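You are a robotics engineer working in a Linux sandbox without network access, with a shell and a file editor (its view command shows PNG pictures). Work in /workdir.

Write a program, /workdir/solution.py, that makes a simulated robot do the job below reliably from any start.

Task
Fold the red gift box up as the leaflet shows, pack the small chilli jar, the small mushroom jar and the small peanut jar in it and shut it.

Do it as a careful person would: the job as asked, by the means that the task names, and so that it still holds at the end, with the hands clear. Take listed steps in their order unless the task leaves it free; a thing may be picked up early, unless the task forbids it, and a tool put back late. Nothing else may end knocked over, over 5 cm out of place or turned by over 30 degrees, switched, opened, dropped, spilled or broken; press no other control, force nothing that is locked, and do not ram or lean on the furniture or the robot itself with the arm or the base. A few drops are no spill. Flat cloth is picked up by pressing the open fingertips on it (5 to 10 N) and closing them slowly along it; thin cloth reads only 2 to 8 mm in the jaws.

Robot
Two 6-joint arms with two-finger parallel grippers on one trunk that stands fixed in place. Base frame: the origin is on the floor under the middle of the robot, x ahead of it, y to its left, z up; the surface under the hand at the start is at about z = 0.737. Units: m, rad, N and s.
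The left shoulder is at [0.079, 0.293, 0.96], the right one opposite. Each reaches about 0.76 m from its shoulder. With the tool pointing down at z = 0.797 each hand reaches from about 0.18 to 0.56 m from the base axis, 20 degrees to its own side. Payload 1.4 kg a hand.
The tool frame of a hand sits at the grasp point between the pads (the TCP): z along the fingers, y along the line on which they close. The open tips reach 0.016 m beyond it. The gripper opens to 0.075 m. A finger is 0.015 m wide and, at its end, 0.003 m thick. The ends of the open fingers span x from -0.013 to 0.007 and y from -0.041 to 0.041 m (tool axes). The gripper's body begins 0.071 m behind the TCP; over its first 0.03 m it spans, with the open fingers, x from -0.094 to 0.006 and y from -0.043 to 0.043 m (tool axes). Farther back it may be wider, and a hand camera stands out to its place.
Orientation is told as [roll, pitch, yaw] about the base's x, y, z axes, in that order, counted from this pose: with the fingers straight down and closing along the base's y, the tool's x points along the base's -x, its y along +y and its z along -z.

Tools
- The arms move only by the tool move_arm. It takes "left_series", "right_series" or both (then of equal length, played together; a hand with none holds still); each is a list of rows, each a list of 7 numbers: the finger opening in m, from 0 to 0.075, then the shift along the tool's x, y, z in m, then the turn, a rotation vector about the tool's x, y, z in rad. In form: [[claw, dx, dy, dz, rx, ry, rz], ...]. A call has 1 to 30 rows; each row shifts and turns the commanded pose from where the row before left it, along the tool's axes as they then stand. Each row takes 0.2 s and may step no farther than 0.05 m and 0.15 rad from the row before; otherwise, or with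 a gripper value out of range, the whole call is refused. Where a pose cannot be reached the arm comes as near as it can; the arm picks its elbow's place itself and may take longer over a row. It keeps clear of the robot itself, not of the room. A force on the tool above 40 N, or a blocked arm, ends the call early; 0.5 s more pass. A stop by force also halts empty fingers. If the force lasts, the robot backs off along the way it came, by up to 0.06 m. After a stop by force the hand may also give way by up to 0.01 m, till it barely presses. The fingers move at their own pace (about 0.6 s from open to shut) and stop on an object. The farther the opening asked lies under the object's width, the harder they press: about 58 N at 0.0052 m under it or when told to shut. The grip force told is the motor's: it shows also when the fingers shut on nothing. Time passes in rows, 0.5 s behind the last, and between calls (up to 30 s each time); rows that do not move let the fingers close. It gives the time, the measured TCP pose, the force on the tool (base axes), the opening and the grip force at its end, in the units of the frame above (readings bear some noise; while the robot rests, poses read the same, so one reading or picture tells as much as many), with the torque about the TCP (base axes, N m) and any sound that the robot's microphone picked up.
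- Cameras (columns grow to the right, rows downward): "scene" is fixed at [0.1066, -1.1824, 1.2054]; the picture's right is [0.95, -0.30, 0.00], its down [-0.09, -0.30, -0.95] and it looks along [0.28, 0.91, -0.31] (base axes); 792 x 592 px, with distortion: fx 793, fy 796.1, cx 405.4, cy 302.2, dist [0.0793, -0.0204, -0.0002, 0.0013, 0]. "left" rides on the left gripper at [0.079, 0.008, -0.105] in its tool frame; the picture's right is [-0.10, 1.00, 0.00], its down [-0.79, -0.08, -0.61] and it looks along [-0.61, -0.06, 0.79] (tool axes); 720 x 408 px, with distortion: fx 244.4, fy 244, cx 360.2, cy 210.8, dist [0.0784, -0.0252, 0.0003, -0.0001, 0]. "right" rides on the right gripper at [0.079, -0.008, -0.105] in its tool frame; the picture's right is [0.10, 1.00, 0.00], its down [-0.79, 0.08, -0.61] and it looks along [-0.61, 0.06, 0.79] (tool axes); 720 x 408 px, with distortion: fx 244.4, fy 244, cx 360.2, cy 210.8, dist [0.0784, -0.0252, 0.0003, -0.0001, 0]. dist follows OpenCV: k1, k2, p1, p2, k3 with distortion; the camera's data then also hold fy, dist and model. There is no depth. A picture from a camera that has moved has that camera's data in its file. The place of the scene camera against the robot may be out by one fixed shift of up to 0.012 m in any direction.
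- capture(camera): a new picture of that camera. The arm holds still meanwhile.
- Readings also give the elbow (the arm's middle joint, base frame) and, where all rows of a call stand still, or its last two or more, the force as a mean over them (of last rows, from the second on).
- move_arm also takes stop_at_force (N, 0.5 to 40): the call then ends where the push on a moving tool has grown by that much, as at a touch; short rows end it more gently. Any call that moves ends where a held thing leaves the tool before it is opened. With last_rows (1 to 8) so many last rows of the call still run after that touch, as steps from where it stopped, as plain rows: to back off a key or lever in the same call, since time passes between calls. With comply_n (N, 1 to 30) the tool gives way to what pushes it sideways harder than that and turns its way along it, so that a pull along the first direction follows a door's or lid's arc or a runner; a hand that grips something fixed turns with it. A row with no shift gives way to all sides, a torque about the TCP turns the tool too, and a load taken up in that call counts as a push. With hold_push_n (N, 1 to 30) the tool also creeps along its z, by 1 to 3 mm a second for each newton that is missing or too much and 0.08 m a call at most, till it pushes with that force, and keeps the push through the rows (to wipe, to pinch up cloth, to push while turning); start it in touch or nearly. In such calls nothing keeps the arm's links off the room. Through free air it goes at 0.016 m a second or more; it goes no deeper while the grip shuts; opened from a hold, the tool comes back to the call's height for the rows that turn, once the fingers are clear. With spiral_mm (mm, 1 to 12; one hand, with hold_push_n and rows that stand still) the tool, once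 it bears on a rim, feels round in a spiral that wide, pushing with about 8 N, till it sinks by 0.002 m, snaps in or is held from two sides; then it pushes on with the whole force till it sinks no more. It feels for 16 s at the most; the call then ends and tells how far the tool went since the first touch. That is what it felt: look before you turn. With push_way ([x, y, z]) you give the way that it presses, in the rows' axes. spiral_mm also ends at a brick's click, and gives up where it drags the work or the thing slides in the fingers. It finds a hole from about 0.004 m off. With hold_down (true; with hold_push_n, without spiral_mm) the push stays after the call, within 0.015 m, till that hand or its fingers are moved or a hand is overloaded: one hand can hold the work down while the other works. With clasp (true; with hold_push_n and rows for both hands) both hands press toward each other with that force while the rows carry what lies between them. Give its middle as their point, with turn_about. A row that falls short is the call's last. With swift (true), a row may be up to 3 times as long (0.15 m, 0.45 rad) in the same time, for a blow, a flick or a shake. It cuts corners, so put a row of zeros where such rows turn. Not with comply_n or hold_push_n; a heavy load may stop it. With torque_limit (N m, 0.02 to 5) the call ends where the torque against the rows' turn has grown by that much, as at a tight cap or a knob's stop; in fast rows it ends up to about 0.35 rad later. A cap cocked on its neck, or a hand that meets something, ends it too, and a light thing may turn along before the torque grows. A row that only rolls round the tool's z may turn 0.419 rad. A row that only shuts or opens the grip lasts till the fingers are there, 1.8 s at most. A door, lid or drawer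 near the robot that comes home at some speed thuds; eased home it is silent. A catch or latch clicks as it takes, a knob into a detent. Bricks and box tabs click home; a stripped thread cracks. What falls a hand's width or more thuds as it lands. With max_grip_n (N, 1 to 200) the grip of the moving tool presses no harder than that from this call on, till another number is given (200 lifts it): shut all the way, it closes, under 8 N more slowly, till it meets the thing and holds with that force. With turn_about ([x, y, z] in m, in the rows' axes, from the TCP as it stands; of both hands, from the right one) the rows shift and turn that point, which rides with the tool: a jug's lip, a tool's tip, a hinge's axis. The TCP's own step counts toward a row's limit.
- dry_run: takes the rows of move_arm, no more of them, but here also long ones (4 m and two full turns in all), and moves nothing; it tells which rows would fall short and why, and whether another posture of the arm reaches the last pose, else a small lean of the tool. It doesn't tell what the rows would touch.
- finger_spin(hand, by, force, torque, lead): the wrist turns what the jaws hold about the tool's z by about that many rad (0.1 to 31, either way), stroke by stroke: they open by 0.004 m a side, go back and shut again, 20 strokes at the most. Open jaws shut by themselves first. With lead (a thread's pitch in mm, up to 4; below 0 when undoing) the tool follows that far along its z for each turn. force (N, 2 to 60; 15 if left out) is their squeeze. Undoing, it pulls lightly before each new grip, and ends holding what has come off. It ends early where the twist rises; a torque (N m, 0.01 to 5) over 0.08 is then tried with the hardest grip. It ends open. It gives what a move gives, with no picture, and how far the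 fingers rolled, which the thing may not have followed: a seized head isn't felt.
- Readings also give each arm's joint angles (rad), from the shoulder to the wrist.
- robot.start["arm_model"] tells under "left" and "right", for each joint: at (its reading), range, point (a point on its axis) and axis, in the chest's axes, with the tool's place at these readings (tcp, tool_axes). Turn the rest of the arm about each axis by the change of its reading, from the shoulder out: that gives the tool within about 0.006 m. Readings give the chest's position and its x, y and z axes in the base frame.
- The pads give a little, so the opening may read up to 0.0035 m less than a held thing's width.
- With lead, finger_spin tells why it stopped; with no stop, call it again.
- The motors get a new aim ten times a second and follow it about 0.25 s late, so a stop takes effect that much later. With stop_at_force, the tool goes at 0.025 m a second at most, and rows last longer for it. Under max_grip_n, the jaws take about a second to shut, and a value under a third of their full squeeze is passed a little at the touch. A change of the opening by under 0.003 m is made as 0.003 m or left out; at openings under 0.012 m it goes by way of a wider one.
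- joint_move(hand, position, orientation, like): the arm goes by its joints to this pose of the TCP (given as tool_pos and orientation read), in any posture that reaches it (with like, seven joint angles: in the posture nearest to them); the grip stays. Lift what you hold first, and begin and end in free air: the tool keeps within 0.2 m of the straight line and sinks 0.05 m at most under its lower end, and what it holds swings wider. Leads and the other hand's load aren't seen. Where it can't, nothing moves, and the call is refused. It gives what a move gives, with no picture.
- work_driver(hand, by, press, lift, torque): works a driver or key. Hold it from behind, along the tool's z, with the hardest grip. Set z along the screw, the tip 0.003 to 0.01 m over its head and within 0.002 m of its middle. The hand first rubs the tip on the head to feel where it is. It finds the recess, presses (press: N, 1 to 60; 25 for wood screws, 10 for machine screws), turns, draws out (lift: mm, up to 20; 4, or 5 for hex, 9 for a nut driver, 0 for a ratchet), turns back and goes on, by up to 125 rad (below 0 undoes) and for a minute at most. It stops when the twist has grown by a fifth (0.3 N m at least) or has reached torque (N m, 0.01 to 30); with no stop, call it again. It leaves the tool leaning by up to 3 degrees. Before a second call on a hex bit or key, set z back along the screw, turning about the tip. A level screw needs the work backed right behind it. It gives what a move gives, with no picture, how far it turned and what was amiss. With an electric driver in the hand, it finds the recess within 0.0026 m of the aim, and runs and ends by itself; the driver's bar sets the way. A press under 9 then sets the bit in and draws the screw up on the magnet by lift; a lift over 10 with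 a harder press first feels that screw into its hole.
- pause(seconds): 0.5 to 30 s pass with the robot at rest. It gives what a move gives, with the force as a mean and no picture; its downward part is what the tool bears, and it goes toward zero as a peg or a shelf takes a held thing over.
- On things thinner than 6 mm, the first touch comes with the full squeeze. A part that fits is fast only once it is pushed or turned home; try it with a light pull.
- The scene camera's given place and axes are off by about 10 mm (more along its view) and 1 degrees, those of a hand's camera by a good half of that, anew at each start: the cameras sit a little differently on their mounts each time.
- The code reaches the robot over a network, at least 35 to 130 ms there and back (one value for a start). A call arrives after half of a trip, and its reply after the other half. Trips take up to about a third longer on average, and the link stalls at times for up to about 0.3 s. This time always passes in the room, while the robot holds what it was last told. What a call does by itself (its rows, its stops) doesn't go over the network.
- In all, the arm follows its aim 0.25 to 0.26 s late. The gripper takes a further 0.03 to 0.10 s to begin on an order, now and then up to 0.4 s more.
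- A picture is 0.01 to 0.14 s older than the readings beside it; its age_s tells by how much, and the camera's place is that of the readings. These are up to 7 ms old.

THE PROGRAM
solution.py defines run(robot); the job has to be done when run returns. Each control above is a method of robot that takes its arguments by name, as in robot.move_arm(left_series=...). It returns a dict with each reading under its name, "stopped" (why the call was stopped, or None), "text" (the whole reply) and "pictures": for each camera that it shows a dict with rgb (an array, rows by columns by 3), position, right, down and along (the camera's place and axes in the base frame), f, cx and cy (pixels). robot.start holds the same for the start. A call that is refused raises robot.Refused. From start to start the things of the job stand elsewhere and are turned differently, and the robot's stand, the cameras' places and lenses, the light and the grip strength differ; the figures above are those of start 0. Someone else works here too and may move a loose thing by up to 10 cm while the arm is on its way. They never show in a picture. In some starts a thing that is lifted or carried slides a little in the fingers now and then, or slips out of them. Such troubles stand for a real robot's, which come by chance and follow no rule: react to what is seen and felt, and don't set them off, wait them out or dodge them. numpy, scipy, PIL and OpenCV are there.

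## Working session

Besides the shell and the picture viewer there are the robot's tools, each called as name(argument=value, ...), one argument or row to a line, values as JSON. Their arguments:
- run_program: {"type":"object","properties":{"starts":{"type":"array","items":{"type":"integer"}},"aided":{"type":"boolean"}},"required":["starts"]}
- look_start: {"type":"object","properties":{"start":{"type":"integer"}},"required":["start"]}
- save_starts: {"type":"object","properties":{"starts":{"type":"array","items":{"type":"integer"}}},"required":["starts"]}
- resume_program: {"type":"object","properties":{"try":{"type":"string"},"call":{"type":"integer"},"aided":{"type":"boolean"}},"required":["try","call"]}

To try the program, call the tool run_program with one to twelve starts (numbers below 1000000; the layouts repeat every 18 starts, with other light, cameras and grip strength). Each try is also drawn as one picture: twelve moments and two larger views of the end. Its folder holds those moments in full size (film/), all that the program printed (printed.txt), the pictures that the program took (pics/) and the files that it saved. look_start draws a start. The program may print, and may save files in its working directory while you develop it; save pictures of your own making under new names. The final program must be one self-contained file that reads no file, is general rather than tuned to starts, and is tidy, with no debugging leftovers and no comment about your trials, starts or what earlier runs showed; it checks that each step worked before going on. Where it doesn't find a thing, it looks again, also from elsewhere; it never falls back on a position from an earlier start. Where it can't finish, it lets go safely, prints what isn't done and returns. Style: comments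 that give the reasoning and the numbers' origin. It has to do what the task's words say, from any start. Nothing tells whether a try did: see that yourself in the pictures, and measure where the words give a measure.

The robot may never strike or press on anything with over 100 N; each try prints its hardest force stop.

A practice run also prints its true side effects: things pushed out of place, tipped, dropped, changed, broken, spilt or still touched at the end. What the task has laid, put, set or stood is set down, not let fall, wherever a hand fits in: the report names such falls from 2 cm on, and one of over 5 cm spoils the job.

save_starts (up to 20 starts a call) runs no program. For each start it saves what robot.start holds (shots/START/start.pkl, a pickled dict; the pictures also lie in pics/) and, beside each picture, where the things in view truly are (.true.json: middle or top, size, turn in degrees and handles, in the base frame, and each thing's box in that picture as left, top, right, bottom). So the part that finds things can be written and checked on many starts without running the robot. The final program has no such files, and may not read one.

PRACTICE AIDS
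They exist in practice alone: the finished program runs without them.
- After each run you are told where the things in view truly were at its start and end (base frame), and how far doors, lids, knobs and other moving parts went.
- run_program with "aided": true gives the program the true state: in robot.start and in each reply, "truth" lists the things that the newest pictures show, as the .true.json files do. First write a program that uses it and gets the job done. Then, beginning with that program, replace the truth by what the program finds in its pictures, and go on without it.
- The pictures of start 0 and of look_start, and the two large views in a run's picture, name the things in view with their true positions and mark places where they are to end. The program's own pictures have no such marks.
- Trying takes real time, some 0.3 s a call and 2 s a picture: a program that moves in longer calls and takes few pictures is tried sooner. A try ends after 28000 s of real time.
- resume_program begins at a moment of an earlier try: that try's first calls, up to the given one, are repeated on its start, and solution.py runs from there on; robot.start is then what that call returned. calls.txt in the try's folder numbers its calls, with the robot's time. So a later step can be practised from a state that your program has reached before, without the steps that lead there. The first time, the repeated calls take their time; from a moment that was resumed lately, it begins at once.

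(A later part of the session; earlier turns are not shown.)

```bash
cd /workdir; cat src/e_steps.py
```

```text
from g_tray import *
# ------------------------------------------------------------------------------------------
# The lid, and the order of it all
# ------------------------------------------------------------------------------------------


class Job(Folder):
    def crease_wings(self):
        """Both hands pinch a wing each and bend it in, so that their pulls on the box cancel."""
        box = self.box

        def at(wing, back=0, grip=0):
            folds = {'right lid wing': wing}
            own, shift = box.folded('right lid wing', folds)
            axes = own @ hand(0, 90, 0, np.interp(wing, (0, 70), (26, 12)))
            return {arm: [box.aim(own @ vec(180, -120, 1.5) + shift, axes, grip, TIP + back * Z,
                                  mirror=arm.side > 0, folds=folds)] for arm in self.arms}
        self.fly(at(12, 55, 50))
        self.follow(at(8, 0, 50))
        self.pinch(*self.arms)
        for wing in (50, 98):
            self.follow(at(wing))
        self.note('wing')
        self.move(at(48))
        self.move(at(48, 0, 20), wait=2)
        self.move(at(48, 45, 20))
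        self.rest()
        self.track({'left lid wing': 48, 'right lid wing': 48, 'lid': 1})

    def clamp_front(self, arm):
        """Holds the box down by its front wall, from the side."""
        def at(back):
            return self.box.aim((-63, -40, 44), hand(0, 56, 90), 25, TIP + back * Z, mirror=arm.side > 0)
        self.fly({arm: at(130)})
        self.follow({arm: [at(50), at(0)]}, step=25)
        self.pinch(arm)
        arm.trim = np.zeros(6)
        self.move({arm: replace(arm.aim, press=-15 * Z)})
        self.track({}, self.other(arm))
        return at

    def release(self, arm):
        self.move({arm: self.slack(arm)})
        self.move({arm: replace(arm.aim, grip=25)}, wait=2)
        self.move({arm: arm.aim.backed(130)})
        self.rest()

    def centre(self):
        """Draws the box back to its place by the front wall."""
        box = self.box
        arm = self.left if box.origin[1] > 0 else self.right
        at = self.clamp_front(arm)
        self.move({arm: self.slack(arm)})
        box.origin[:2], box.yaw = (TRAY_X, 0), 0.0
        self.move({arm: replace(at(0), grip=0)}, 10)
        self.settle(arm, within=2)
        self.release(arm)
        self.track()

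    def squeeze_wing(self, arm):
        """Squeezes a wing flat against the lid: only then does it stay square enough to go in."""
        box = self.box
        self.clamp_front(self.other(arm))

        def at(wing, gap=0, out=36):
            axes = hand(0, np.interp(wing - gap, (30, 75), (66, 72)), 90 + box.angles['lid'])
            return against(box, 'right lid wing', (194, -92.3 - out), {'right lid wing': wing}, axes,
                           out * sin(wing) + 20, 1, gap, 0 if gap else 2.8, arm.side > 0)
        self.fly({arm: at(48, 18, 68)}, True)
        self.follow({arm: [at(48, 10)]})
        for wing in (75, 105, 135):
            self.follow({arm: [at(wing)]}, 3)
            self.note('wing %d' % wing)
        self.move({arm: replace(at(175, 0.1, 30), grip=0, point=finger(-arm.side, 6))}, 8, wait=3)
        self.note('wing %.1f' % arm.width)
        flat = 3.5 < arm.width < 8  # two layers of card
        arm.trim = np.zeros(6)
        self.move({arm: at(135, 1)}, wait=1)
        self.move({arm: [at(110, 1), at(90, 5), at(85, 50)]}, 20)
        self.release(self.other(arm))
        if flat:
            box.locked.add(arm.name + ' lid wing')
        self.track({arm.name + ' lid wing': 91, 'lid': 1})

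    def crease_flap(self):
        box, arm = self.box, self.right
        self.clamp_front(self.left)

        def at(flap, lid, back=0, grip=0, load=0):
            folds = {'flap': flap, 'lid': lid}
            own, shift = box.folded('flap', folds)
            return box.aim(own @ vec(282, -72, 1.5) + shift, own @ hand(0, 90, 0, 22), grip,
                           TIP + back * Z, -load * box.folded('lid', folds)[0][:, 2], folds=folds)
        now = box.angles['flap'], box.angles['lid']
        self.fly({arm: at(*now, 70, 50)})
        self.follow({arm: [at(*now, 30, 50), at(*now, 0, 50)]})
        self.pinch(arm)
        # The lid is leaned back meanwhile, to where the wrist can follow.
        for flap, lid in ((35, -8), (70, -18), (101, -24)):
            self.follow({arm: [at(flap, lid, load=3)]})
        self.settle(arm, within=3)
        self.note('flap')
        arm.trim = np.zeros(6)
        self.move({arm: [at(80, -16, load=1.5), at(48, -4)]})
        self.move({arm: at(48, -4, 0, 25)}, wait=2)
        self.move({arm: at(48, -4, 100, 25)})
        self.release(self.left)
        self.track({'flap': 49, 'lid': -2})

    def tuck(self):
        """The flap clears the front wall only if it is bent beyond 104 degrees. One finger keeps it
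        so, the other brings the lid down, and the left hand stands behind the box as a stop."""
        box, arm = self.box, self.right
        lid_now, flap_now = box.angles['lid'], box.angles['flap']

        def push(lid, flap, gap=0):
            folds = {'back wall': 91, 'lid': lid, 'flap': flap}
            own, shift = box.folded('flap', folds)
            share = np.clip((flap - flap_now) / (14 + 0.75 * flap_now), 0, 1)
            return box.aim(own @ vec(284, 12, -gap) + shift,
                           hand(np.interp(lid, (0, 45, 70), (15, 0, 12)), 25, 90), 60, vec(7, 30, 16),
                           box.folded('lid', folds)[0] @ vec(-4.2, 0, 0.6) * share, folds=folds)
        self.fly({arm: push(lid_now, flap_now, 30).moved(-150 * Y)})
        self.follow({arm: [push(lid_now, flap_now, gap) for gap in (30, 4)]}, step=30)
        self.move({arm: [push(lid_now + (42 - lid_now) * share, max(80, flap_now + 15))
                         for share in (0.25, 0.6, 1)]}, 10)
        self.note('tuck')
        self.track({'lid': 45, 'flap': 80}, self.left)
        self.bear_on({self.left: box.aim((75, 17, 3), hand(0, -52))}, 14, 120)
        box.origin += box.axes[:, 0] * (box.own(self.left.where())[0] - 70)
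        for lid, flap in ((47, 97), (51, 112), (56, 115), (61, 115), (66, 114), (70, 112)):
            self.move({arm: push(lid, flap)}, 12)
            miss = self.settle(arm, within=4, most=10)
            self.note('tuck')
        if miss > 15:
            raise Failed('the flap did not go in')
        # Upright and open, the hand has its front finger outside the wall and no lower than the lid.
        rear = box.own(arm.where(vec(7, -33, 16)))
        arm.trim = np.zeros(6)
        self.move({arm: box.aim(rear - 4 * Z, hand(0, 25, 90), OPEN, vec(7, -40, 16), press=-7 * Z)}, 8)
        self.note('tuck')
        for force in (8, 16):
            self.move({arm: box.aim((*rear[:2], 67), hand(-2, 25, 90), OPEN, vec(7, -40, 16),
                                    press=-force * Z)}, 6)
            self.note('tuck')
        self.let_up(arm, self.left, height=110)
        self.rest()
        self.track({'lid': 90, 'flap': 90})

    def begin(self):
        self.seek_jars(self.survey(OVERVIEWS + HIGH_VIEWS))
        # The lid must be in reach, and should lie no farther out than the blank did, since the
        # leaflet stands there; nearer than 270 the cameras meet the robot's stand.
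        self.flat_x = np.clip(self.box.world(OUTLINE)[:, 0].max() - 328, 272, 300)

    def square_up(self):
        self.rest()
        self.slide(self.flat_x, (20, -135))
        self.survey(LOW_VIEWS)

    def next_step(self):
        """The first of the leaflet's steps that is not done, going by what was last seen."""
        if not self.box or any(place is None for place in self.jars.values()):
            return 'find the box and the jars', self.begin
        angles, locked = self.box.angles, self.box.locked
        folding = 'front wall' not in locked
        astray = np.linalg.norm(self.box.origin[:2] - (TRAY_X + 10, 0)) > 35 or abs(self.box.yaw) > 8
        steps = [
            (folding and any(map(in_the_way, self.jars.values())), 'move the jars aside', self.clear_table),
            (len(self.rounds) < 2, 'lay the blank straight', self.square_up),
            (angles['back wall'] < 20, 'raise the back wall', self.raise_back),
            (angles['back wall'] < 41 and angles['front wall'] < 45, 'crease the back wall', self.flip_back),
            (angles['front wall'] < 45, 'fold the front wall', self.raise_front),
            ('right back ear' not in locked, 'fold the right ears in', partial(self.fold_ears, self.right)),
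            ('left back ear' not in locked, 'fold the left ears in', partial(self.fold_ears, self.left)),
            ('right outer wall' not in locked, 'fold the right wall', self.right_side),
            (folding, 'fold the left wall', self.left_side),
            (astray and angles['lid'] < 45, 'put the box straight', self.centre),
            (self.jars, 'pack the jars', self.pack),
            (min(angles['left lid wing'], angles['right lid wing']) < 30, 'bend the wings', self.crease_wings),
            *[(f'{arm.name} lid wing' not in locked, f'fold the {arm.name} wing in',
               partial(self.squeeze_wing, arm)) for arm in self.arms],
            (angles['flap'] < 30 and angles['lid'] < 25, 'fold the flap', self.crease_flap),
            (angles['lid'] < 85, 'shut the lid', self.tuck),
        ]
        return next(((words, step) for due, words, step in steps if due), None)

    def recover(self):
        self.back_off()
        if self.box:
            self.track({name: max(sprung_back(most), 0) for name, most in self.bent.items()
                        if name not in self.box.locked})
            if self.jars and (len(self.rounds) < 2 or 'front wall' in self.box.locked):
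                self.seek_jars()
                self.rest()

    def work(self):
        tries = Counter()
        while due := self.next_step():
            words, step = due
            tries[words] += 1
            if tries[words] > (8 if 'jars' in words else 4):
                raise Failed('it failed again and again')
            try:
                step()
            except (Failed, self.robot.Refused) as trouble:
                print(f'Could not {words}: {trouble}. Trying again.')
                for attempt in range(3):
                    try:
                        self.recover()
                        break
                    except (Failed, self.robot.Refused):
                        if attempt == 2:
                            raise


def run(robot):
    job = Job(robot)
    try:
        job.work()
        print('The box is folded, packed and shut.')
    except (Failed, robot.Refused) as trouble:
        print(f'Gave up ({trouble}). Not done: {job.next_step()[0]}, and all that follows it.')
```

```bash
cd /workdir; cat src/e_bench.py src/f_jars.py
```

```text
from d_track import *
# ------------------------------------------------------------------------------------------
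# Moves and looks that all steps share. Poses are written for the right hand; the left one
# takes their mirror image.
# ------------------------------------------------------------------------------------------

ROOM = Box(0, 0, TABLE_GUESS, 0)
REST = (330, -230, 195), hand(0, 35, 5)  # clear of the upright lid, with all of the box in view
OVERVIEWS = [((330, -270, 190), hand(3)), ((400, -290, 190), hand(30))]
# The arms' errors show only in unlike postures: first high ones, then ones as low as the work.
HIGH_VIEWS = [((340, -130, 170), hand(5)), ((340, -150, 130), hand(0, 45)),
              ((330, -165, 130), hand(15, 0, 80))]
LOW_VIEWS = [((290, -170, 60), hand(0, 20, 85)), ((340, -110, 60), hand(25)),
             ((470, -150, 50), hand(0, 5)), ((420, -130, 70), hand(0, 60)), REST]


class Bench(Rig):
    def __init__(self, robot):
        super().__init__(robot)
        self.box = None
        self.rounds = []

    def note(self, *a, **k):
        pass

    def other(self, arm):
        return self.left if arm is self.right else self.right

    def look(self, *arms):
        return [View(self.robot.capture(camera=arm.name)['pictures'][arm.name], arm)
                for arm in arms or self.arms]

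    def take_pose(self, pose, *arms):
        self.fly({arm: ROOM.aim(*pose, OPEN, mirror=arm.side > 0) for arm in arms or self.arms})

    def rest(self, *arms):
        self.take_pose(REST, *arms)
        if any(np.abs(arm.told - arm.motors).max() > 0.05 for arm in arms or self.arms):
            self.note('resync')
            self.aim_anew()  # in free air, friction leaves a joint no more than 0.03 rad off

    def survey(self, poses):
        """Finds the flat blank, the table's height and the arms' errors; returns the pictures."""
        for _ in range(3):
            views = []
            for pose in poses:
                self.take_pose(pose)
                views += self.look()
            sights = [(view, sight_blank(view, self.box or search_blank(view, TABLE_GUESS)))
                      for view in views]
            sights = [(view, sight) for view, sight in sights if sight]
            if all(sum(view.arm is arm for view, _ in sights) > 1 for arm in self.arms):
                self.box, misfit = calibrate(self.arms, self.rounds + [sights])
                self.note('survey %d %.1f' % (len(sights), misfit), True)
                if misfit < 12:  # else the blank was moved between two pictures
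                    self.rounds.append(sights)
                    for view in views:
                        view.camera = view.camera_with(view.arm.errors)
                    return views
            self.box = None
        raise Failed('the flat box was not found')

    def track(self, expected=(), *arms):
        """Looks where the box is now. `expected` names the creases that were just worked, and the
        angles that they should have."""
        box = self.box
        views = self.look(*arms)
        for wide in (False, True):
            fitted = deepcopy(box)
            if Fit(views, fitted, dict(expected)).run(wide) < (0.12 if wide else 0.06):
                vars(box).update(vars(fitted))
                return
        raise Failed('the box does not look as it should')

    def hop(self, aims, height=110):
        """Takes the hands up, over the box's walls and down to their aims."""
        def raised(aim):
            return aim.moved(max(self.box.origin[2] + height - aim.at[2], 0) * Z)
        low = {arm: raised(arm.aim) for arm in aims if raised(arm.aim).at[2] > arm.aim.at[2]}
        if low:
            self.fly(low, True)
        self.fly({arm: raised(aim) for arm, aim in aims.items()})
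        self.fly(aims, True)

    def bear_on(self, aims, force, height=50):
        """Presses fingertips down. They touch first: a press in the air would throw them aside."""
        self.fly({arm: aim.backed(height) for arm, aim in aims.items()})
        self.move({arm: aim.moved(3 * Z) for arm, aim in aims.items()})
        self.move({arm: [replace(aim, press=-3 * Z), replace(aim, press=-force * Z)]
                   for arm, aim in aims.items()})

    def slack(self, arm):
        """The aim at which the hand stays where it is and no longer presses."""
        arm.trim = np.zeros(6)
        return replace(arm.aim, at=arm.where(), press=None, load=np.zeros(3))

    def let_up(self, *arms, height=50):
        here = {arm: self.slack(arm) for arm in arms}
        self.move({arm: [aim, aim.moved(8 * Z), aim.moved(8 * Z).backed(height)]
                   for arm, aim in here.items()})

    def pinch(self, *arms):
        """Shuts the fingers on card, which then reads 2 mm."""
        self.move({arm: replace(arm.aim, grip=0) for arm in arms}, wait=3)
        self.note('pinch ' + ' '.join('%.1f' % arm.width for arm in arms))
        if not all(1.0 < arm.width < 5.0 for arm in arms):
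            raise Failed('the fingers missed the card')

    def slide(self, x, spot=(-20, -195), within=10):
        """Drags the blank under the fingertips of both hands till it lies square before the
        robot, its middle at `x`."""
        box = self.box
        goal = Box(x, 0, box.origin[2], 0)
        for _ in range(5):
            way = goal.origin - box.origin
            if np.abs(way).max() < within and abs(box.yaw) < within / 3:
                return
            count = int(max(np.linalg.norm(way) / 25, abs(box.yaw) / 8)) + 2
            places = [Box(*(box.origin + share * way), box.yaw * (1 - share))
                      for share in np.linspace(0, 1, count)]
            paths = {arm: self.drag_path(arm, places, spot) for arm in self.arms}
            self.fly({arm: path[0].backed(70, grip=OPEN) for arm, path in paths.items()})
            if not box.angles['back wall'] and not any(map(self.shows_in_place, self.look())):
                self.rest()
                self.track()
                continue
            # The fingers hold on the card with a friction of 0.7, the card on the table with 0.4.
            self.bear_on({arm: path[0] for arm, path in paths.items()}, 8, 55)
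            self.follow({arm: [replace(aim, press=-8 * Z) for aim in path[1:]]
                         for arm, path in paths.items()}, step=15)
            self.settle(*self.arms, within=3)
            box.origin, box.yaw = goal.origin.copy(), 0.0
            self.note('slid')
            self.let_up(*self.arms)
            self.rest()
            self.track()
        raise Failed('the blank does not slide')

    def shows_in_place(self, view):
        seen = deepcopy(self.box)
        return Fit([view], seen, {}).run() < 0.1 and np.linalg.norm(seen.origin - self.box.origin) < 20

    def drag_path(self, arm, places, spot):
        """Aims for pressing on the blank in all these places, as upright as the arm can."""
        for pitch, yaw in product((0, 10, 20, 30, 40), (0, 30, 60, 90)):
            path = [place.aim((*spot, CARD), hand(pitch, yaw=yaw), mirror=arm.side > 0)
                    for place in places]
            if arm.reaches(path[0].backed(70), path[0], path[-1], path[-1].backed(60)):
                return path
        raise Failed('the blank is out of reach')

    def let_go(self, arm):
        self.move({arm: replace(arm.aim, grip=min(arm.width + 25, OPEN))}, wait=3, max_grip_n=200)

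    def back_off(self):
        """Lets go of whatever the hands hold and takes them clear, the one that holds the box last."""
        arms = sorted(self.arms, key=lambda arm: arm.aim.press is not None)
        for arm in arms:
            arm.forget_aim()
        self.aim_anew()
        for arm in arms:
            self.let_go(arm)
            if arm.aim.at[2] < TABLE_GUESS + 170 or abs(arm.aim.at[1]) < 180:
                ways = [arm.aim.backed(distance) for distance in (90, 60, 30)]
                away = next((aim for aim in ways if arm.reaches(aim)), ways[-1])
                above = away.moved(max(TABLE_GUESS + 120 - away.at[2], 0) * Z)
                self.move({arm: [away] + [above] * arm.reaches(above)})
        self.rest()
from e_bench import *
# ------------------------------------------------------------------------------------------
# The jars
# ------------------------------------------------------------------------------------------

JAR_GRASP = vec(-3, 0, 0)  # the point of the tool that goes to the jar's axis, 27 mm up
# Places clear of the blank and of the hands that fold it, on the left or mirrored on the right.
PARKING = [(612, 275), (612, 188), (540, 335), (470, 405), (385, 405), (540, 420), (430, 480)]
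MORE_VIEWS = [((280, -300, 150), hand(-30)), ((270, -470, 190), hand(yaw=-80)), REST,
              ((330, -420, 190), hand(10, yaw=-30)), ((420, -260, 190), hand(35, 25))]
LOW_PARTS = [(0, 42, 10), (0, -42, 10), (-20, 45, -5), (-20, -45, -5), CAMERA]  # of the open hand


def in_the_way(jar):
    """Whether the blank or a hand comes by there at less than a jar's height."""
    return any(jar[0] < x and abs(jar[1]) < y for x, y in ((500, 385), (600, 315), (900, 175)))


class Packer(Bench):
    def __init__(self, robot):
        super().__init__(robot)
        self.jars = dict.fromkeys(LID_COLOURS)  # the places of those that are not yet packed
        self.overview = []
        self.doubted = np.zeros(3)
        self.way = []  # of the jar that is carried, from where it stood

    def seek_jars(self, views=()):
        """Finds the jars, if need be from more and more places."""
        table = self.box.origin[2]
        poses = OVERVIEWS + MORE_VIEWS
        self.overview = list(views)
        while True:
            if len(self.overview) > 3:
                found = {name: find_jar(self.overview, name, table) for name in self.jars}
                if all(place is not None for place in found.values()):
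                    self.jars = found
                    return
            if not poses:
                raise Failed('a jar was not found')
            self.take_pose(poses.pop(0))
            self.overview += self.look()

    def jar_aim(self, arm, name, place, pitch):
        """How the hand can hold a jar that stands at `place`, or None."""
        way = place - arm.points[0]
        others = [jar for other, jar in self.jars.items() if other != name]
        for swing in (0, 20, -20, 40, -40, 60, -60, 80, -80):
            yaw = np.degrees(np.arctan2(way[1], way[0])) + swing
            aim = Aim(place + 27 * Z, hand(pitch, yaw=yaw), OPEN, JAR_GRASP)
            parts = np.vstack([aim.backed(distance).world(LOW_PARTS) for distance in (0, 25)])
            on_box = self.box.locked and inside(FLOOR, self.box.own(parts)[:, :2], 50).any()
            room = min([np.linalg.norm(parts - jar - 25 * Z, axis=1).min() for jar in others] + [99])
            if room > 42 and not on_box and arm.reaches(aim, aim.backed(60)):
                return aim
        return None

    def pick(self, arm, name, pitch):
        """Takes a jar; returns how far above its foot the hand holds it."""
        place = self.jars[name]
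        aim = self.jar_aim(arm, name, place, pitch)
        self.hop({arm: aim.backed(60)}, 90)
        # Someone may have moved it while the hand was on its way. If a new search finds it at the
        # same place, it was only hard to see from here.
        seen = find_jar(self.look(arm), name, place[2], place - 21, place + 22, 0.2)
        self.note('jar seen %s' % (seen if seen is None else seen - place))
        if (seen is None or np.linalg.norm(seen - place) > 12) and np.linalg.norm(place - self.doubted) > 5:
            self.doubted = place
            raise Failed(f'the {name} jar is no longer where it was')
        self.follow({arm: [aim.backed(35), aim]})
        self.settle(arm, within=2.5, tries=2)
        self.move({arm: replace(aim, grip=0)}, wait=3)
        self.note('jar %.1f' % arm.width)
        self.check_hold(arm)
        return arm.where()[2] - place[2]

    def check_hold(self, arm):
        if not 35 < arm.width < 52:
            raise Failed('the hand has no jar')

    def lifted(self, arm, aim, height):
        """Raised, and drawn in a little, since the arm reaches less far higher up."""
        return aim.moved(height * Z - 0.4 * height * unit((aim.at - arm.points[0]) * (1, 1, 0))
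                         * (np.linalg.norm((aim.at - arm.points[0])[:2]) > 420))

    def carry(self, arm, *aims):
        self.way = [arm.aim, self.lifted(arm, arm.aim, 62), *aims]
        self.move({arm: self.way[1]})
        self.fly({arm: self.way[2:]}, True)

    def let_go(self, arm):
        """A jar that is still in the hand is first taken back to where it stood."""
        if self.way and arm.grip == 0 and arm.width > 35:
            last = np.argmin([np.linalg.norm(aim.at - arm.where(JAR_GRASP)) for aim in self.way])
            self.fly({arm: self.way[max(last, 1):0:-1]}, True)
            self.set_down(arm, self.way[0])
        super().let_go(arm)

    def set_down(self, arm, goal):
        self.check_hold(arm)
        self.follow({arm: [goal.moved(35 * Z), goal.moved(8 * Z)]})
        self.move({arm: [goal, replace(goal, press=-3 * Z)]}, 4)
        self.note('jar down')
        self.check_hold(arm)
        goal = self.slack(arm)
        self.move({arm: goal})
        self.move({arm: replace(goal, grip=arm.width + 10)}, wait=2)
        self.way = []

    def park(self, name):
        """Moves a jar to the nearest free place that is out of the way."""
        jar = self.jars[name]
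        arm = self.left if jar[1] > -60 else self.right
        places = [vec(x, arm.side * y, jar[2]) for x, y in PARKING]
        places = [place for place in sorted(places, key=lambda place: np.linalg.norm(place - jar))
                  if all(np.linalg.norm(place - self.jars[other]) > 78 for other in self.jars if other != name)
                  and (np.linalg.norm(place - jar) < 80 or is_bare(self.overview, place))]
        for place, pitch in product(places, (30, 40, 50, 15)):
            goal = self.jar_aim(arm, name, place, pitch)
            if goal and self.jar_aim(arm, name, jar, pitch):
                goal = goal.moved((self.pick(arm, name, pitch) - 27) * Z, grip=0)
                self.carry(arm, self.lifted(arm, goal, 62))
                self.set_down(arm, goal)
                self.move({arm: arm.aim.backed(70, grip=OPEN)})
                self.jars[name] = place
                return
        raise Failed(f'the {name} jar cannot be moved out of the way')

    def clear_table(self):
        self.park(min((name for name in self.jars if in_the_way(self.jars[name])),
                      key=lambda name: self.jars[name][0]))

    def pack(self):
        """Two jars go to the back corners and one to the front, 15 mm or more from one another,
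        the walls, the wings and the flap. The hand leans so that it passes between the front
        wall and the upright lid."""
        box = self.box
        spot, pitch, side = [((-16, 0), 33, 1), ((22, 48), 45, 1), ((22, -48), 45, -1)][len(self.jars) - 1]
        name = max(self.jars, key=lambda name: side * self.jars[name][1])
        arm = self.left if self.jars[name][1] > -60 else self.right
        if not self.jar_aim(arm, name, self.jars[name], pitch):
            self.park(name)
        goal = box.aim((*spot, CARD + self.pick(arm, name, pitch)), hand(pitch), 0, JAR_GRASP)
        # The way leads round the lid's wing, to a gate beside the box.
        gate = box.aim((-15, arm.side * 225, 112), hand(pitch), 0, JAR_GRASP)
        behind = [gate.moved(box.axes @ (110, arm.side * 25, -20))] * int(box.own(arm.aim.at)[0] > 120)
        self.carry(arm, *behind, gate, goal.moved(80 * Z - 10 * X))
        self.settle(arm, within=3, tries=2)
        self.set_down(arm, goal)
        del self.jars[name]
        self.move({arm: [arm.aim.moved(65 * Z - 10 * X), replace(gate, grip=OPEN)]})
        self.rest()
        self.track()
```

```bash
cd /workdir; cat src/a_base.py src/b_arm.py src/c_box.py
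```

```text
"""Folds the red gift box as its leaflet shows, packs the three jars and shuts the lid.

Lengths are in mm, forces in N and the angles of creases and of the hand in degrees; only the
calls to the robot use m and rad.
"""
from collections import Counter
from copy import deepcopy
from dataclasses import dataclass, field, replace
from functools import cached_property, partial
from itertools import product

import cv2
import numpy as np
from scipy.ndimage import map_coordinates
from scipy.optimize import least_squares
from scipy.spatial.transform import Rotation

X, Y, Z = np.eye(3)
MIRROR = np.diag([1.0, -1.0, 1.0])
DOWN = np.diag([-1.0, 1.0, -1.0])  # the tool's axes at roll = pitch = yaw = 0
TABLE_GUESS = 740.0  # the table lies within about 10 mm of this; the cameras give the rest


class Failed(Exception):
    """A step could not be done; the text says which."""


def vec(*values):
    return np.array(values, float)


def unit(v):
    return v / np.maximum(np.linalg.norm(v, axis=-1, keepdims=True), 1e-9)


def turn(rotation_vector):
    return cv2.Rodrigues(np.asarray(rotation_vector, float))[0]


def turn_vector(matrix):
    return Rotation.from_matrix(matrix).as_rotvec()


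def about(axis, degrees):
    return turn(axis * np.radians(degrees))


def sin(degrees):
    return np.sin(np.radians(degrees))


def cos(degrees):
    return np.cos(np.radians(degrees))


def hand(ahead=0.0, left=0.0, spin=0.0, yaw=0.0):
    """Tool axes: the hand is spun about its fingers, these are swung from straight down toward
    +y (left) and then toward +x (ahead), and the whole is turned about the vertical."""
    return about(Z, yaw) @ about(Y, -ahead) @ about(X, left) @ about(Z, spin) @ DOWN
from a_base import *
# ------------------------------------------------------------------------------------------
# The arms
# ------------------------------------------------------------------------------------------

OPEN = 75.0
TIP = vec(1, 0, 16)  # the middle of the shut fingers' ends, in the tool frame
PALM = vec(6, 0, -63)  # the edge of the gripper's body between the fingers, on the camera's side
CAMERA, WRIST = vec(88, 0, -117), vec(-45, 0, -190)
STAND_EDGE = 150, 895  # x and z of the upper front edge of the plate that carries the arms
JOINTS = [0, 1, 3, 4, 5, 6]  # of the seven angles that are told, the third never moves
# Measured by pressing on the table and comparing the joints' aims, readings and torques.
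GIVE = vec(10, 5, 12, 12, 14, 10) / 100  # the links yield this much more than the motors read
STIFFNESS = vec(80, 80, 80, 10, 10, 10) * 1e3 / (1 + GIVE)  # N mm / rad
FRICTION = vec(300, 800, 500, 200, 100, 60)  # N mm
# The elbow and the wrist sag under the hand's weight by this many rad per mm that the hand
# stands out from them; the motors' readings do not show it, the hand's camera does.
SAG = vec(0, 0.7, 2.2, 7.0, 0, 0) * 1e-5
# How far an arm may differ from its readings at a start (one standard deviation): joint zeros,
# then shift and turn of the arm's foot, then shift and turn of the camera on its mount.
ERROR_SIZES = np.r_[[0.015] * 3, [0.05] * 3, [8] * 3, [0.008] * 3, [5] * 3, [0.01] * 3]


@dataclass
class Aim:
    """Where a point of the tool is to be, and with what force it is to bear on the work."""
    at: np.ndarray
    axes: np.ndarray
    grip: float = 0.0
    point: np.ndarray = field(default_factory=lambda: TIP)
    load: np.ndarray = field(default_factory=lambda: np.zeros(3))  # expected; the place counts
    press: np.ndarray = None  # kept; along it the tool goes wherever the work lets it
    folds: dict = field(default_factory=dict)  # the angles to which it bends creases

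    def moved(self, shift, **changes):
        return replace(self, at=self.at + shift, **changes)

    def backed(self, distance, **changes):
        """Drawn back along the fingers."""
        return self.moved(-distance * self.axes[:, 2], **changes)

    def world(self, points):
        return self.at + (np.asarray(points) - self.point) @ self.axes.T


class Arm:
    """One arm's geometry, its errors as the cameras found them, and what it was last told."""

    def __init__(self, start, name):
        self.name = name
        self.side = 1 if name == 'left' else -1
        model = start['arm_model'][name]
        chest, origin = np.array(start['chest axes']).T, np.array(start['chest position'])
        self.zero = np.array(model['at'])[JOINTS]
        self.limits = np.array(model['range'])[JOINTS].T
        self.points = (np.array(model['point'])[JOINTS] @ chest.T + origin) * 1e3
        self.axes = unit(np.array(model['axis'])[JOINTS] @ chest.T)
        self.tcp = (chest @ model['tcp'] + origin) * 1e3
        self.tool = Rotation.from_matrix(chest @ np.array(model['tool_axes']).T).as_matrix()
        self.errors = np.zeros(len(ERROR_SIZES))
        self.told = self.zero
        self.read(start)
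        self.grip = self.width
        self.forget_aim()
        place, axes = self.chain(self.q)[:2]
        centre, view = camera_of(start['pictures'][name])
        self.mount = axes.T @ (centre - place), axes.T @ view

    def read(self, reply):
        """Takes the joint angles from the tool's pose, which is told with more digits."""
        place = np.array(reply[self.name + '_tool_pos']) * 1e3
        axes = Rotation.from_euler('xyz', reply[self.name + '_orientation']).as_matrix() @ DOWN
        seed = np.array(reply[self.name + '_joint angles'])[JOINTS]
        self.motors = self.invert(self.chain, place, axes, seed, margin=-0.2)[0]
        self.q = self.motors - GIVE * (self.told - self.motors)
        self.width = reply[self.name + '_gripper_width'] * 1e3

    def forget_aim(self):
        self.told = self.goal = self.q = self.motors
        self.trim = np.zeros(6)
        place, axes = self.pose(self.q)[:2]
        self.aim = Aim(place + axes @ TIP, axes, self.grip)

    def chain(self, q):
        """The tool's place and axes and the joints' points and axes, as the robot reckons."""
        axes, shift = np.eye(3), np.zeros(3)
        points, lines = np.empty((2, 6, 3))
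        for i in range(6):
            points[i], lines[i] = axes @ self.points[i] + shift, axes @ self.axes[i]
            axes = axes @ turn(self.axes[i] * (q[i] - self.zero[i]))
            shift = points[i] - axes @ self.points[i]
        return axes @ self.tcp + shift, axes @ self.tool, points, lines

    def pose(self, q, errors=None):
        """The same as chain, but where the tool truly is at these readings."""
        errors = self.errors if errors is None else errors
        place, axes, points, lines = self.chain(q)
        lever = place + axes @ vec(-40, 0, -90) - points  # to the middle of the hand
        sag = SAG * (lines[:, 1] * lever[:, 0] - lines[:, 0] * lever[:, 1])
        place, axes, points, lines = self.chain(q + errors[:6] + sag)
        tilt, foot = turn(errors[9:12]), self.points[0]
        return (foot + errors[6:9] + tilt @ (place - foot), tilt @ axes,
                points + errors[6:9], lines)

    def invert(self, forward, place, axes, q, margin=0.02):
        """Joint angles for a pose, and by how many mm they miss it (1 rad counts as 200 mm)."""
        for _ in range(40):
            now, now_axes, points, lines = forward(q)
            miss = np.r_[place - now, 200 * turn_vector(axes @ now_axes.T)]
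            if np.linalg.norm(miss) < 0.05:
                break
            jacobian = np.vstack([np.cross(lines, now - points).T, 200 * lines.T])
            step = jacobian.T @ np.linalg.solve(jacobian @ jacobian.T + 10 * np.eye(6), miss)
            step *= min(1, 0.4 / np.abs(step).max())
            q = np.clip(q + step, self.limits[0] + margin, self.limits[1] - margin)
        return q, np.linalg.norm(miss)

    def solve(self, aim, seed=None):
        seed = self.zero if seed is None else seed
        return self.invert(self.pose, aim.at - aim.axes @ aim.point, aim.axes, seed)

    def reaches(self, *aims):
        """Whether it can take these poses, with its camera and wrist clear of its own stand."""
        for aim in aims:
            for (x, _, z), radius in zip(aim.world([CAMERA, WRIST]), (20, 45)):
                if np.hypot(max(x - STAND_EDGE[0], 0), max(z - STAND_EDGE[1], 0)) < radius + 25:
                    return False
            q, miss = self.solve(aim)
            if miss > 1 or np.any(np.abs(q - self.limits) < 0.07):
                return False
        return True

    def where(self, point=None):
        place, axes = self.pose(self.q)[:2]
        return place + axes @ (self.aim.point if point is None else point)

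    def levers(self, q, point):
        """Each joint's torque for each newton along x, y and z at a point of the tool."""
        place, axes, points, lines = self.pose(q)
        return np.cross(lines, place + axes @ point - points)

    def force_of(self, stretch):
        """The force at the aimed point that best explains a stretch of the soft joints."""
        levers = self.levers(self.q, self.aim.point) / FRICTION[:, None]
        return np.linalg.lstsq(levers, stretch * STIFFNESS / FRICTION, rcond=None)[0]

    def force(self):
        """What the tool now exerts, to within the joints' friction: 1 N across, 3 N upright."""
        return self.force_of(self.told - self.q)

    def stretch(self, force):
        return self.levers(self.goal, self.aim.point) @ force / STIFFNESS

    def plan(self, aim, step, straight):
        """Joint aims, one for each row, from the last aim to this one.

        The wrist gives way by 7 mm for each newton, so the joints are aimed beyond their goal
        by as much as the force will push them back."""
        first, before, lead = self.goal, self.aim, self.told - self.goal
        goal, miss = self.solve(aim, first if straight else None)
        if miss > 12:
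            raise Failed(f'the {self.name} hand does not reach {np.round(aim.at)}')
        self.goal, self.aim = goal, aim
        new_lead = self.trim + self.stretch(aim.load + (0 if aim.press is None else aim.press))
        origin = before.at + before.axes @ (aim.point - before.point)
        swing = turn_vector(aim.axes @ before.axes.T)
        count = int(max(np.linalg.norm(aim.at - origin) / step,
                        np.abs(goal + new_lead - self.told).max() / 0.12)) + 1
        path, q = [], first
        for share in np.arange(1, count) / count:
            if straight:
                q = self.solve(replace(aim, at=origin + share * (aim.at - origin),
                                       axes=turn(share * swing) @ before.axes), q)[0]
            else:
                q = first + share * (goal - first)
            path.append(q + lead + share * (new_lead - lead))
        path = np.clip(path + [goal + new_lead], self.limits[0] + 0.01, self.limits[1] - 0.01)
        self.told = path[-1]
        return [(q, aim.grip) for q in path]

    def learn(self, most):
        """Adds what the arm fell short by to its later aims, up to a force of `most`."""
        goal, aim = self.goal, self.aim
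        if aim.press is not None:
            way = unit(aim.press)
            goal = self.solve(aim.moved(way * (way @ (self.where() - aim.at))), goal)[0]
        self.trim = self.trim + 0.8 * (goal - self.q)
        if aim.press is not None:
            self.trim -= self.stretch(way * (way @ self.force_of(self.trim)))
        self.trim *= min(1, most / (np.linalg.norm(self.force_of(self.trim)) + 1e-9))
        self.trim = np.clip(self.trim, -0.25, 0.25)

    def miss(self):
        off = self.where() - self.aim.at
        if self.aim.press is not None:
            off -= unit(self.aim.press) * (unit(self.aim.press) @ off)
        return np.linalg.norm(off)


def camera_of(picture):
    axes = np.array([picture['right'], picture['down'], picture['along']]).T
    return np.array(picture['position']) * 1e3, Rotation.from_matrix(axes).as_matrix()


def rows_along(paths, wait):
    """The rows of move_arm that lead each arm along its list of (joint aims, opening)."""
    rows = {arm: [] for arm in paths}
    for i in range(1, max(map(len, paths.values())) + wait):
        legs = {}
        for arm, path in paths.items():
            (q0, _), (q1, grip) = path[min(i - 1, len(path) - 1)], path[min(i, len(path) - 1)]
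            (p0, axes0), (p1, axes1) = arm.chain(q0)[:2], arm.chain(q1)[:2]
            legs[arm] = grip, axes0.T @ (p1 - p0), turn_vector(axes0.T @ axes1)
        # A row may step 50 mm and 0.15 rad.
        parts = int(max(max(np.linalg.norm(shift) / 49, np.linalg.norm(swing) / 0.148)
                        for _, shift, swing in legs.values())) + 1
        for arm, (grip, shift, swing) in legs.items():
            for k in range(parts):
                own = turn(swing * k / parts).T @ shift / parts
                rows[arm].append(np.r_[grip / 1e3, own / 1e3, swing / parts].tolist())
    return rows


class Rig:
    """Moves the two arms."""

    def __init__(self, robot):
        self.robot = robot
        self.left, self.right = self.arms = [Arm(robot.start, name) for name in ('left', 'right')]
        self.heard = ''
        self.bent = Counter()  # how far each crease has been bent at the most

    def move(self, aims, step=30.0, straight=True, wait=0, **options):
        """Takes each arm in `aims` through its aim or list of aims, `step` mm to the row."""
        paths = {arm: [(arm.told, arm.grip)] for arm in aims}
        before = {arm: (arm.told, arm.goal, arm.aim) for arm in aims}
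        try:
            for arm, wanted in aims.items():
                for aim in wanted if isinstance(wanted, list) else [wanted]:
                    paths[arm] += arm.plan(aim, step, straight)
                    self.bent |= Counter(aim.folds)
        except Failed:
            for arm in aims:
                arm.told, arm.goal, arm.aim = before[arm]
            raise
        carrying = any(arm.width > 35 and arm.grip == arm.aim.grip == 0 for arm in aims)
        rows = rows_along(paths, wait)
        for _ in range(6):
            if self.play(rows, options):
                return
            if carrying:
                raise Failed('a jar slipped out of the fingers')
            # Card that gives way between the fingers ends a call; the move goes on from there.
            self.aim_anew()
            rows = rows_along({arm: [(arm.told, arm.aim.grip)] for arm in aims}, 3 + wait)
        raise Failed('the fingers keep losing their hold')

    def aim_anew(self):
        """A stop makes the robot forget both hands' aims, from which all rows count. This tells
        it them again, outright."""
        for arm in self.arms:
            place, axes = arm.chain(arm.told)[:2]
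            reply = self.robot.joint_move(
                hand=arm.name, position=(place / 1e3).tolist(), like=np.insert(arm.told, 2, 0).tolist(),
                orientation=Rotation.from_matrix(axes @ DOWN).as_euler('xyz').tolist())
            arm.read(reply)

    def play(self, rows, options):
        """Returns False if the call ended because something left the fingers."""
        for first in range(0, len(next(iter(rows.values()))), 30):
            series = {arm.name + '_series': own[first:first + 30] for arm, own in rows.items()}
            reply = self.robot.move_arm(**series, **options)
            for arm in self.arms:
                arm.read(reply)
            for arm in rows:
                arm.grip = series[arm.name + '_series'][-1][0] * 1e3
            lines = reply['text'].split('\n')
            self.heard += ' '.join(line for line in lines if 'sound' in line or 'heard' in line)
            why = reply['stopped'] or ' '.join(line for line in lines if 'out of reach' in line)
            if 'left the tool' in why:
                return False
            if why:
                raise Failed('a move ended early: ' + why)
        return True

    def settle(self, *arms, within=1.0, most=6.0, tries=4):
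        """Corrects the arms till they are at their aims; returns the largest miss that is left."""
        for _ in range(tries):
            off = [arm for arm in arms if arm.miss() > within]
            if not off:
                break
            for arm in off:
                arm.learn(most)
            self.move({arm: arm.aim for arm in off})
        return max(arm.miss() for arm in arms)

    def follow(self, paths, most=6.0, step=12.0):
        """Leads the arms from aim to aim, and makes up at each for what the last fell short."""
        for aims in zip(*paths.values()):
            self.move(dict(zip(paths, aims)), step)
            for arm in paths:
                arm.learn(most)

    def fly(self, aims, straight=False):
        """A quick move through free air, where earlier corrections no longer apply."""
        for arm in aims:
            arm.trim = np.zeros(6)
        self.move(aims, 45.0, straight)
from b_arm import *
# ------------------------------------------------------------------------------------------
# The box. Its frame: the origin on the table under the middle of the floor, x toward the lid,
# y to the left. All sizes are measured on rectified hand-camera pictures of the flat blank.
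# ------------------------------------------------------------------------------------------

CARD = 3.0  # thickness; the creases lie halfway up


@dataclass
class Panel:
    parent: str
    way: np.ndarray  # from its crease outward, in the flat blank
    crease: float  # how far along `way` the crease lies
    corners: np.ndarray  # of its outline in the flat blank, from the crease round to the crease

    @cached_property
    def hinge(self):
        return self.way * self.crease + Z * CARD / 2, np.cross(self.way, Z)

    @property
    def moment(self):
        """A crease yields at about 1 N mm for each mm of its length."""
        return np.linalg.norm(self.corners[0] - self.corners[-1])


def make_panels():
    def both(half):
        return half + [(x, -y) for x, y in reversed(half)]

    panels = {
        'front wall': (None, -X, 61.5, both([(-61.5, 99.8), (-126.4, 99.8), (-126.4, 11),
                                             (-118, 7), (-115.5, 2)])),
        'back wall': (None, X, 61.5, both([(61.5, 99.8), (126.5, 99.8)])),
        'lid': ('back wall', X, 126.5, both([(126.5, 92.3), (246.4, 92.3)])),
        'flap': ('lid', X, 246.4, both([(246.4, 87.4), (286, 87.4), (294, 84.8), (302, 77),
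                                        (304.7, 68)])),
    }
    for name, side in (('left', 1), ('right', -1)):
        ear = [(63.5, 99.8), (64, 154), (68, 157.8), (108.9, 157.8), (122.4, 132.5), (124.4, 99.8)]
        for part, parent, crease, corners in (
                ('front ear', 'front wall', 99.8, [(-x, y) for x, y in ear]),
                ('back ear', 'back wall', 99.8, ear),
                ('outer wall', None, 103.3, [(-62.5, 103.3), (-62.5, 168.2), (62.5, 168.2),
                                             (62.5, 103.3)]),
                ('wall top', name + ' outer wall', 168.2, [(-58.9, 168.2), (-58.7, 175.1),
                                                           (58.7, 175.1), (58.9, 168.2)]),
                ('inner wall', name + ' wall top', 175.1, [(-58.7, 175.1), (-56, 238.7),
                                                           (56, 238.7), (58.7, 175.1)]),
                ('lid wing', 'lid', 92.3, [(129, 92.3), (132.8, 107), (141.2, 119.3),
                                           (156.8, 133.7), (179.8, 148), (220.3, 148),
                                           (239.7, 92.3)])):
            panels[f'{name} {part}'] = parent, side * Y, crease, [(x, side * y) for x, y in corners]
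    return {name: Panel(*panel[:3], np.array(panel[3], float)) for name, panel in panels.items()}


PANELS = make_panels()
FLOOR = np.array([(-61.5, -103.3), (-61.5, 103.3), (61.5, 103.3), (61.5, -103.3)])


class Box:
    """Where the box stands and how far each crease is folded."""

    def __init__(self, x, y, z, yaw):
        self.origin, self.yaw = vec(x, y, z), yaw
        self.angles = dict.fromkeys(PANELS, 0.0)
        self.locked = set()  # the creases that can no longer move

    @property
    def axes(self):
        return about(Z, self.yaw)

    def lock(self, angles):
        self.angles.update(angles)
        self.locked |= set(angles)

    def world(self, points):
        return self.origin + np.asarray(points, float) @ self.axes.T

    def own(self, points):
        return (points - self.origin) @ self.axes

    def frames(self, angles=()):
        """The turn and shift that take each panel from the flat blank to where it is in the box."""
        angles, frames = {**self.angles, **dict(angles)}, {None: (np.eye(3), np.zeros(3))}
        for name, panel in PANELS.items():
            axes, shift = frames[panel.parent]
            pivot, line = panel.hinge
            own = axes @ about(line, angles[name])
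            frames[name] = own, (axes - own) @ pivot + shift
        return frames

    def folded(self, name, angles=()):
        return self.frames(angles)[name]

    def aim(self, at, axes, grip=0.0, point=TIP, load=(0, 0, 0), press=None, mirror=False,
            folds=()):
        """An aim given in the box's frame; mirrored, it is the same for the other side."""
        flip = MIRROR if mirror else np.eye(3)
        frame = self.axes @ flip
        return Aim(self.origin + frame @ at, frame @ axes @ flip, grip, flip @ point, frame @ load,
                   None if press is None else frame @ press, swapped(dict(folds), mirror))


def swapped(angles, mirror=True):
    """The same angles for the creases on the other side."""
    other = {'left': 'right', 'right': 'left'} if mirror else {}
    return {' '.join(other.get(word, word) for word in name.split()): angle
            for name, angle in angles.items()}


def inside(corners, points, margin=0.0):
    """Which of the 2D points lie in the convex hull of the corners, grown by the margin."""
    hull = cv2.convexHull(corners.astype(np.float32))[:, 0]
    along = unit(np.roll(hull, -1, 0) - hull)
    outward = np.c_[along[:, 1], -along[:, 0]]
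    return (points @ outward.T - (hull * outward).sum(1)).max(-1) < margin


def edge_points(corners, spacing=5.0):
    """Points along an open outline, clear of its corners, and the outward normals there."""
    points, normals = [], []
    for a, b in zip(corners[:-1], corners[1:]):
        length = np.linalg.norm(b - a)
        if length < 12:
            continue
        along = (b - a) / length
        normal = vec(along[1], -along[0])
        normal *= np.sign(normal @ (a - corners.mean(0)))
        for distance in np.linspace(3, length - 3, int(length / spacing)):
            points.append(a + along * distance)
            normals.append(normal)
    return np.reshape(points, (-1, 2)), np.reshape(normals, (-1, 2))


def blank_outline():
    """Points on the upper edge of the flat blank, where it borders on the table."""
    points, normals = map(np.vstack, zip(*[edge_points(p.corners) for p in PANELS.values()]))
    free = ~np.any([inside(p.corners, points + 5 * normals, 1.0) for p in PANELS.values()], 0)
    on_tab = (np.abs(points[:, 1]) > 238) & (np.abs(np.abs(points[:, 0]) - 32) < 14)
    free &= ~on_tab
    return (np.c_[points[free], np.full(free.sum(), CARD)],
            np.c_[normals[free], np.zeros(free.sum())])


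OUTLINE, OUTLINE_NORMALS = blank_outline()


def finger(side, grip):
    """The middle of one open finger's end; `side` is the sign of the tool's y."""
    return TIP + side * (grip / 2 + 1.5) * Y


def against(box, name, spot, angles, axes, grip=0.0, side=0, gap=0.0, load=0.0, mirror=False):
    """The aim at which a fingertip touches a panel's outer face when the creases stand at
    `angles`. `spot` is the place on the flat blank, `side` the finger, or 0 for both shut."""
    own, shift = box.folded(name, {**swapped(box.angles, mirror), **angles})
    normal = own[:, 2]
    reach = np.abs(normal @ axes) @ (6, 1.5 if side else 3, 0)  # half the fingertip's size
    return box.aim(own @ vec(*spot, 0) + shift - (reach + gap) * normal, axes, grip,
                   finger(side, grip), load * normal, mirror=mirror, folds=angles)
```

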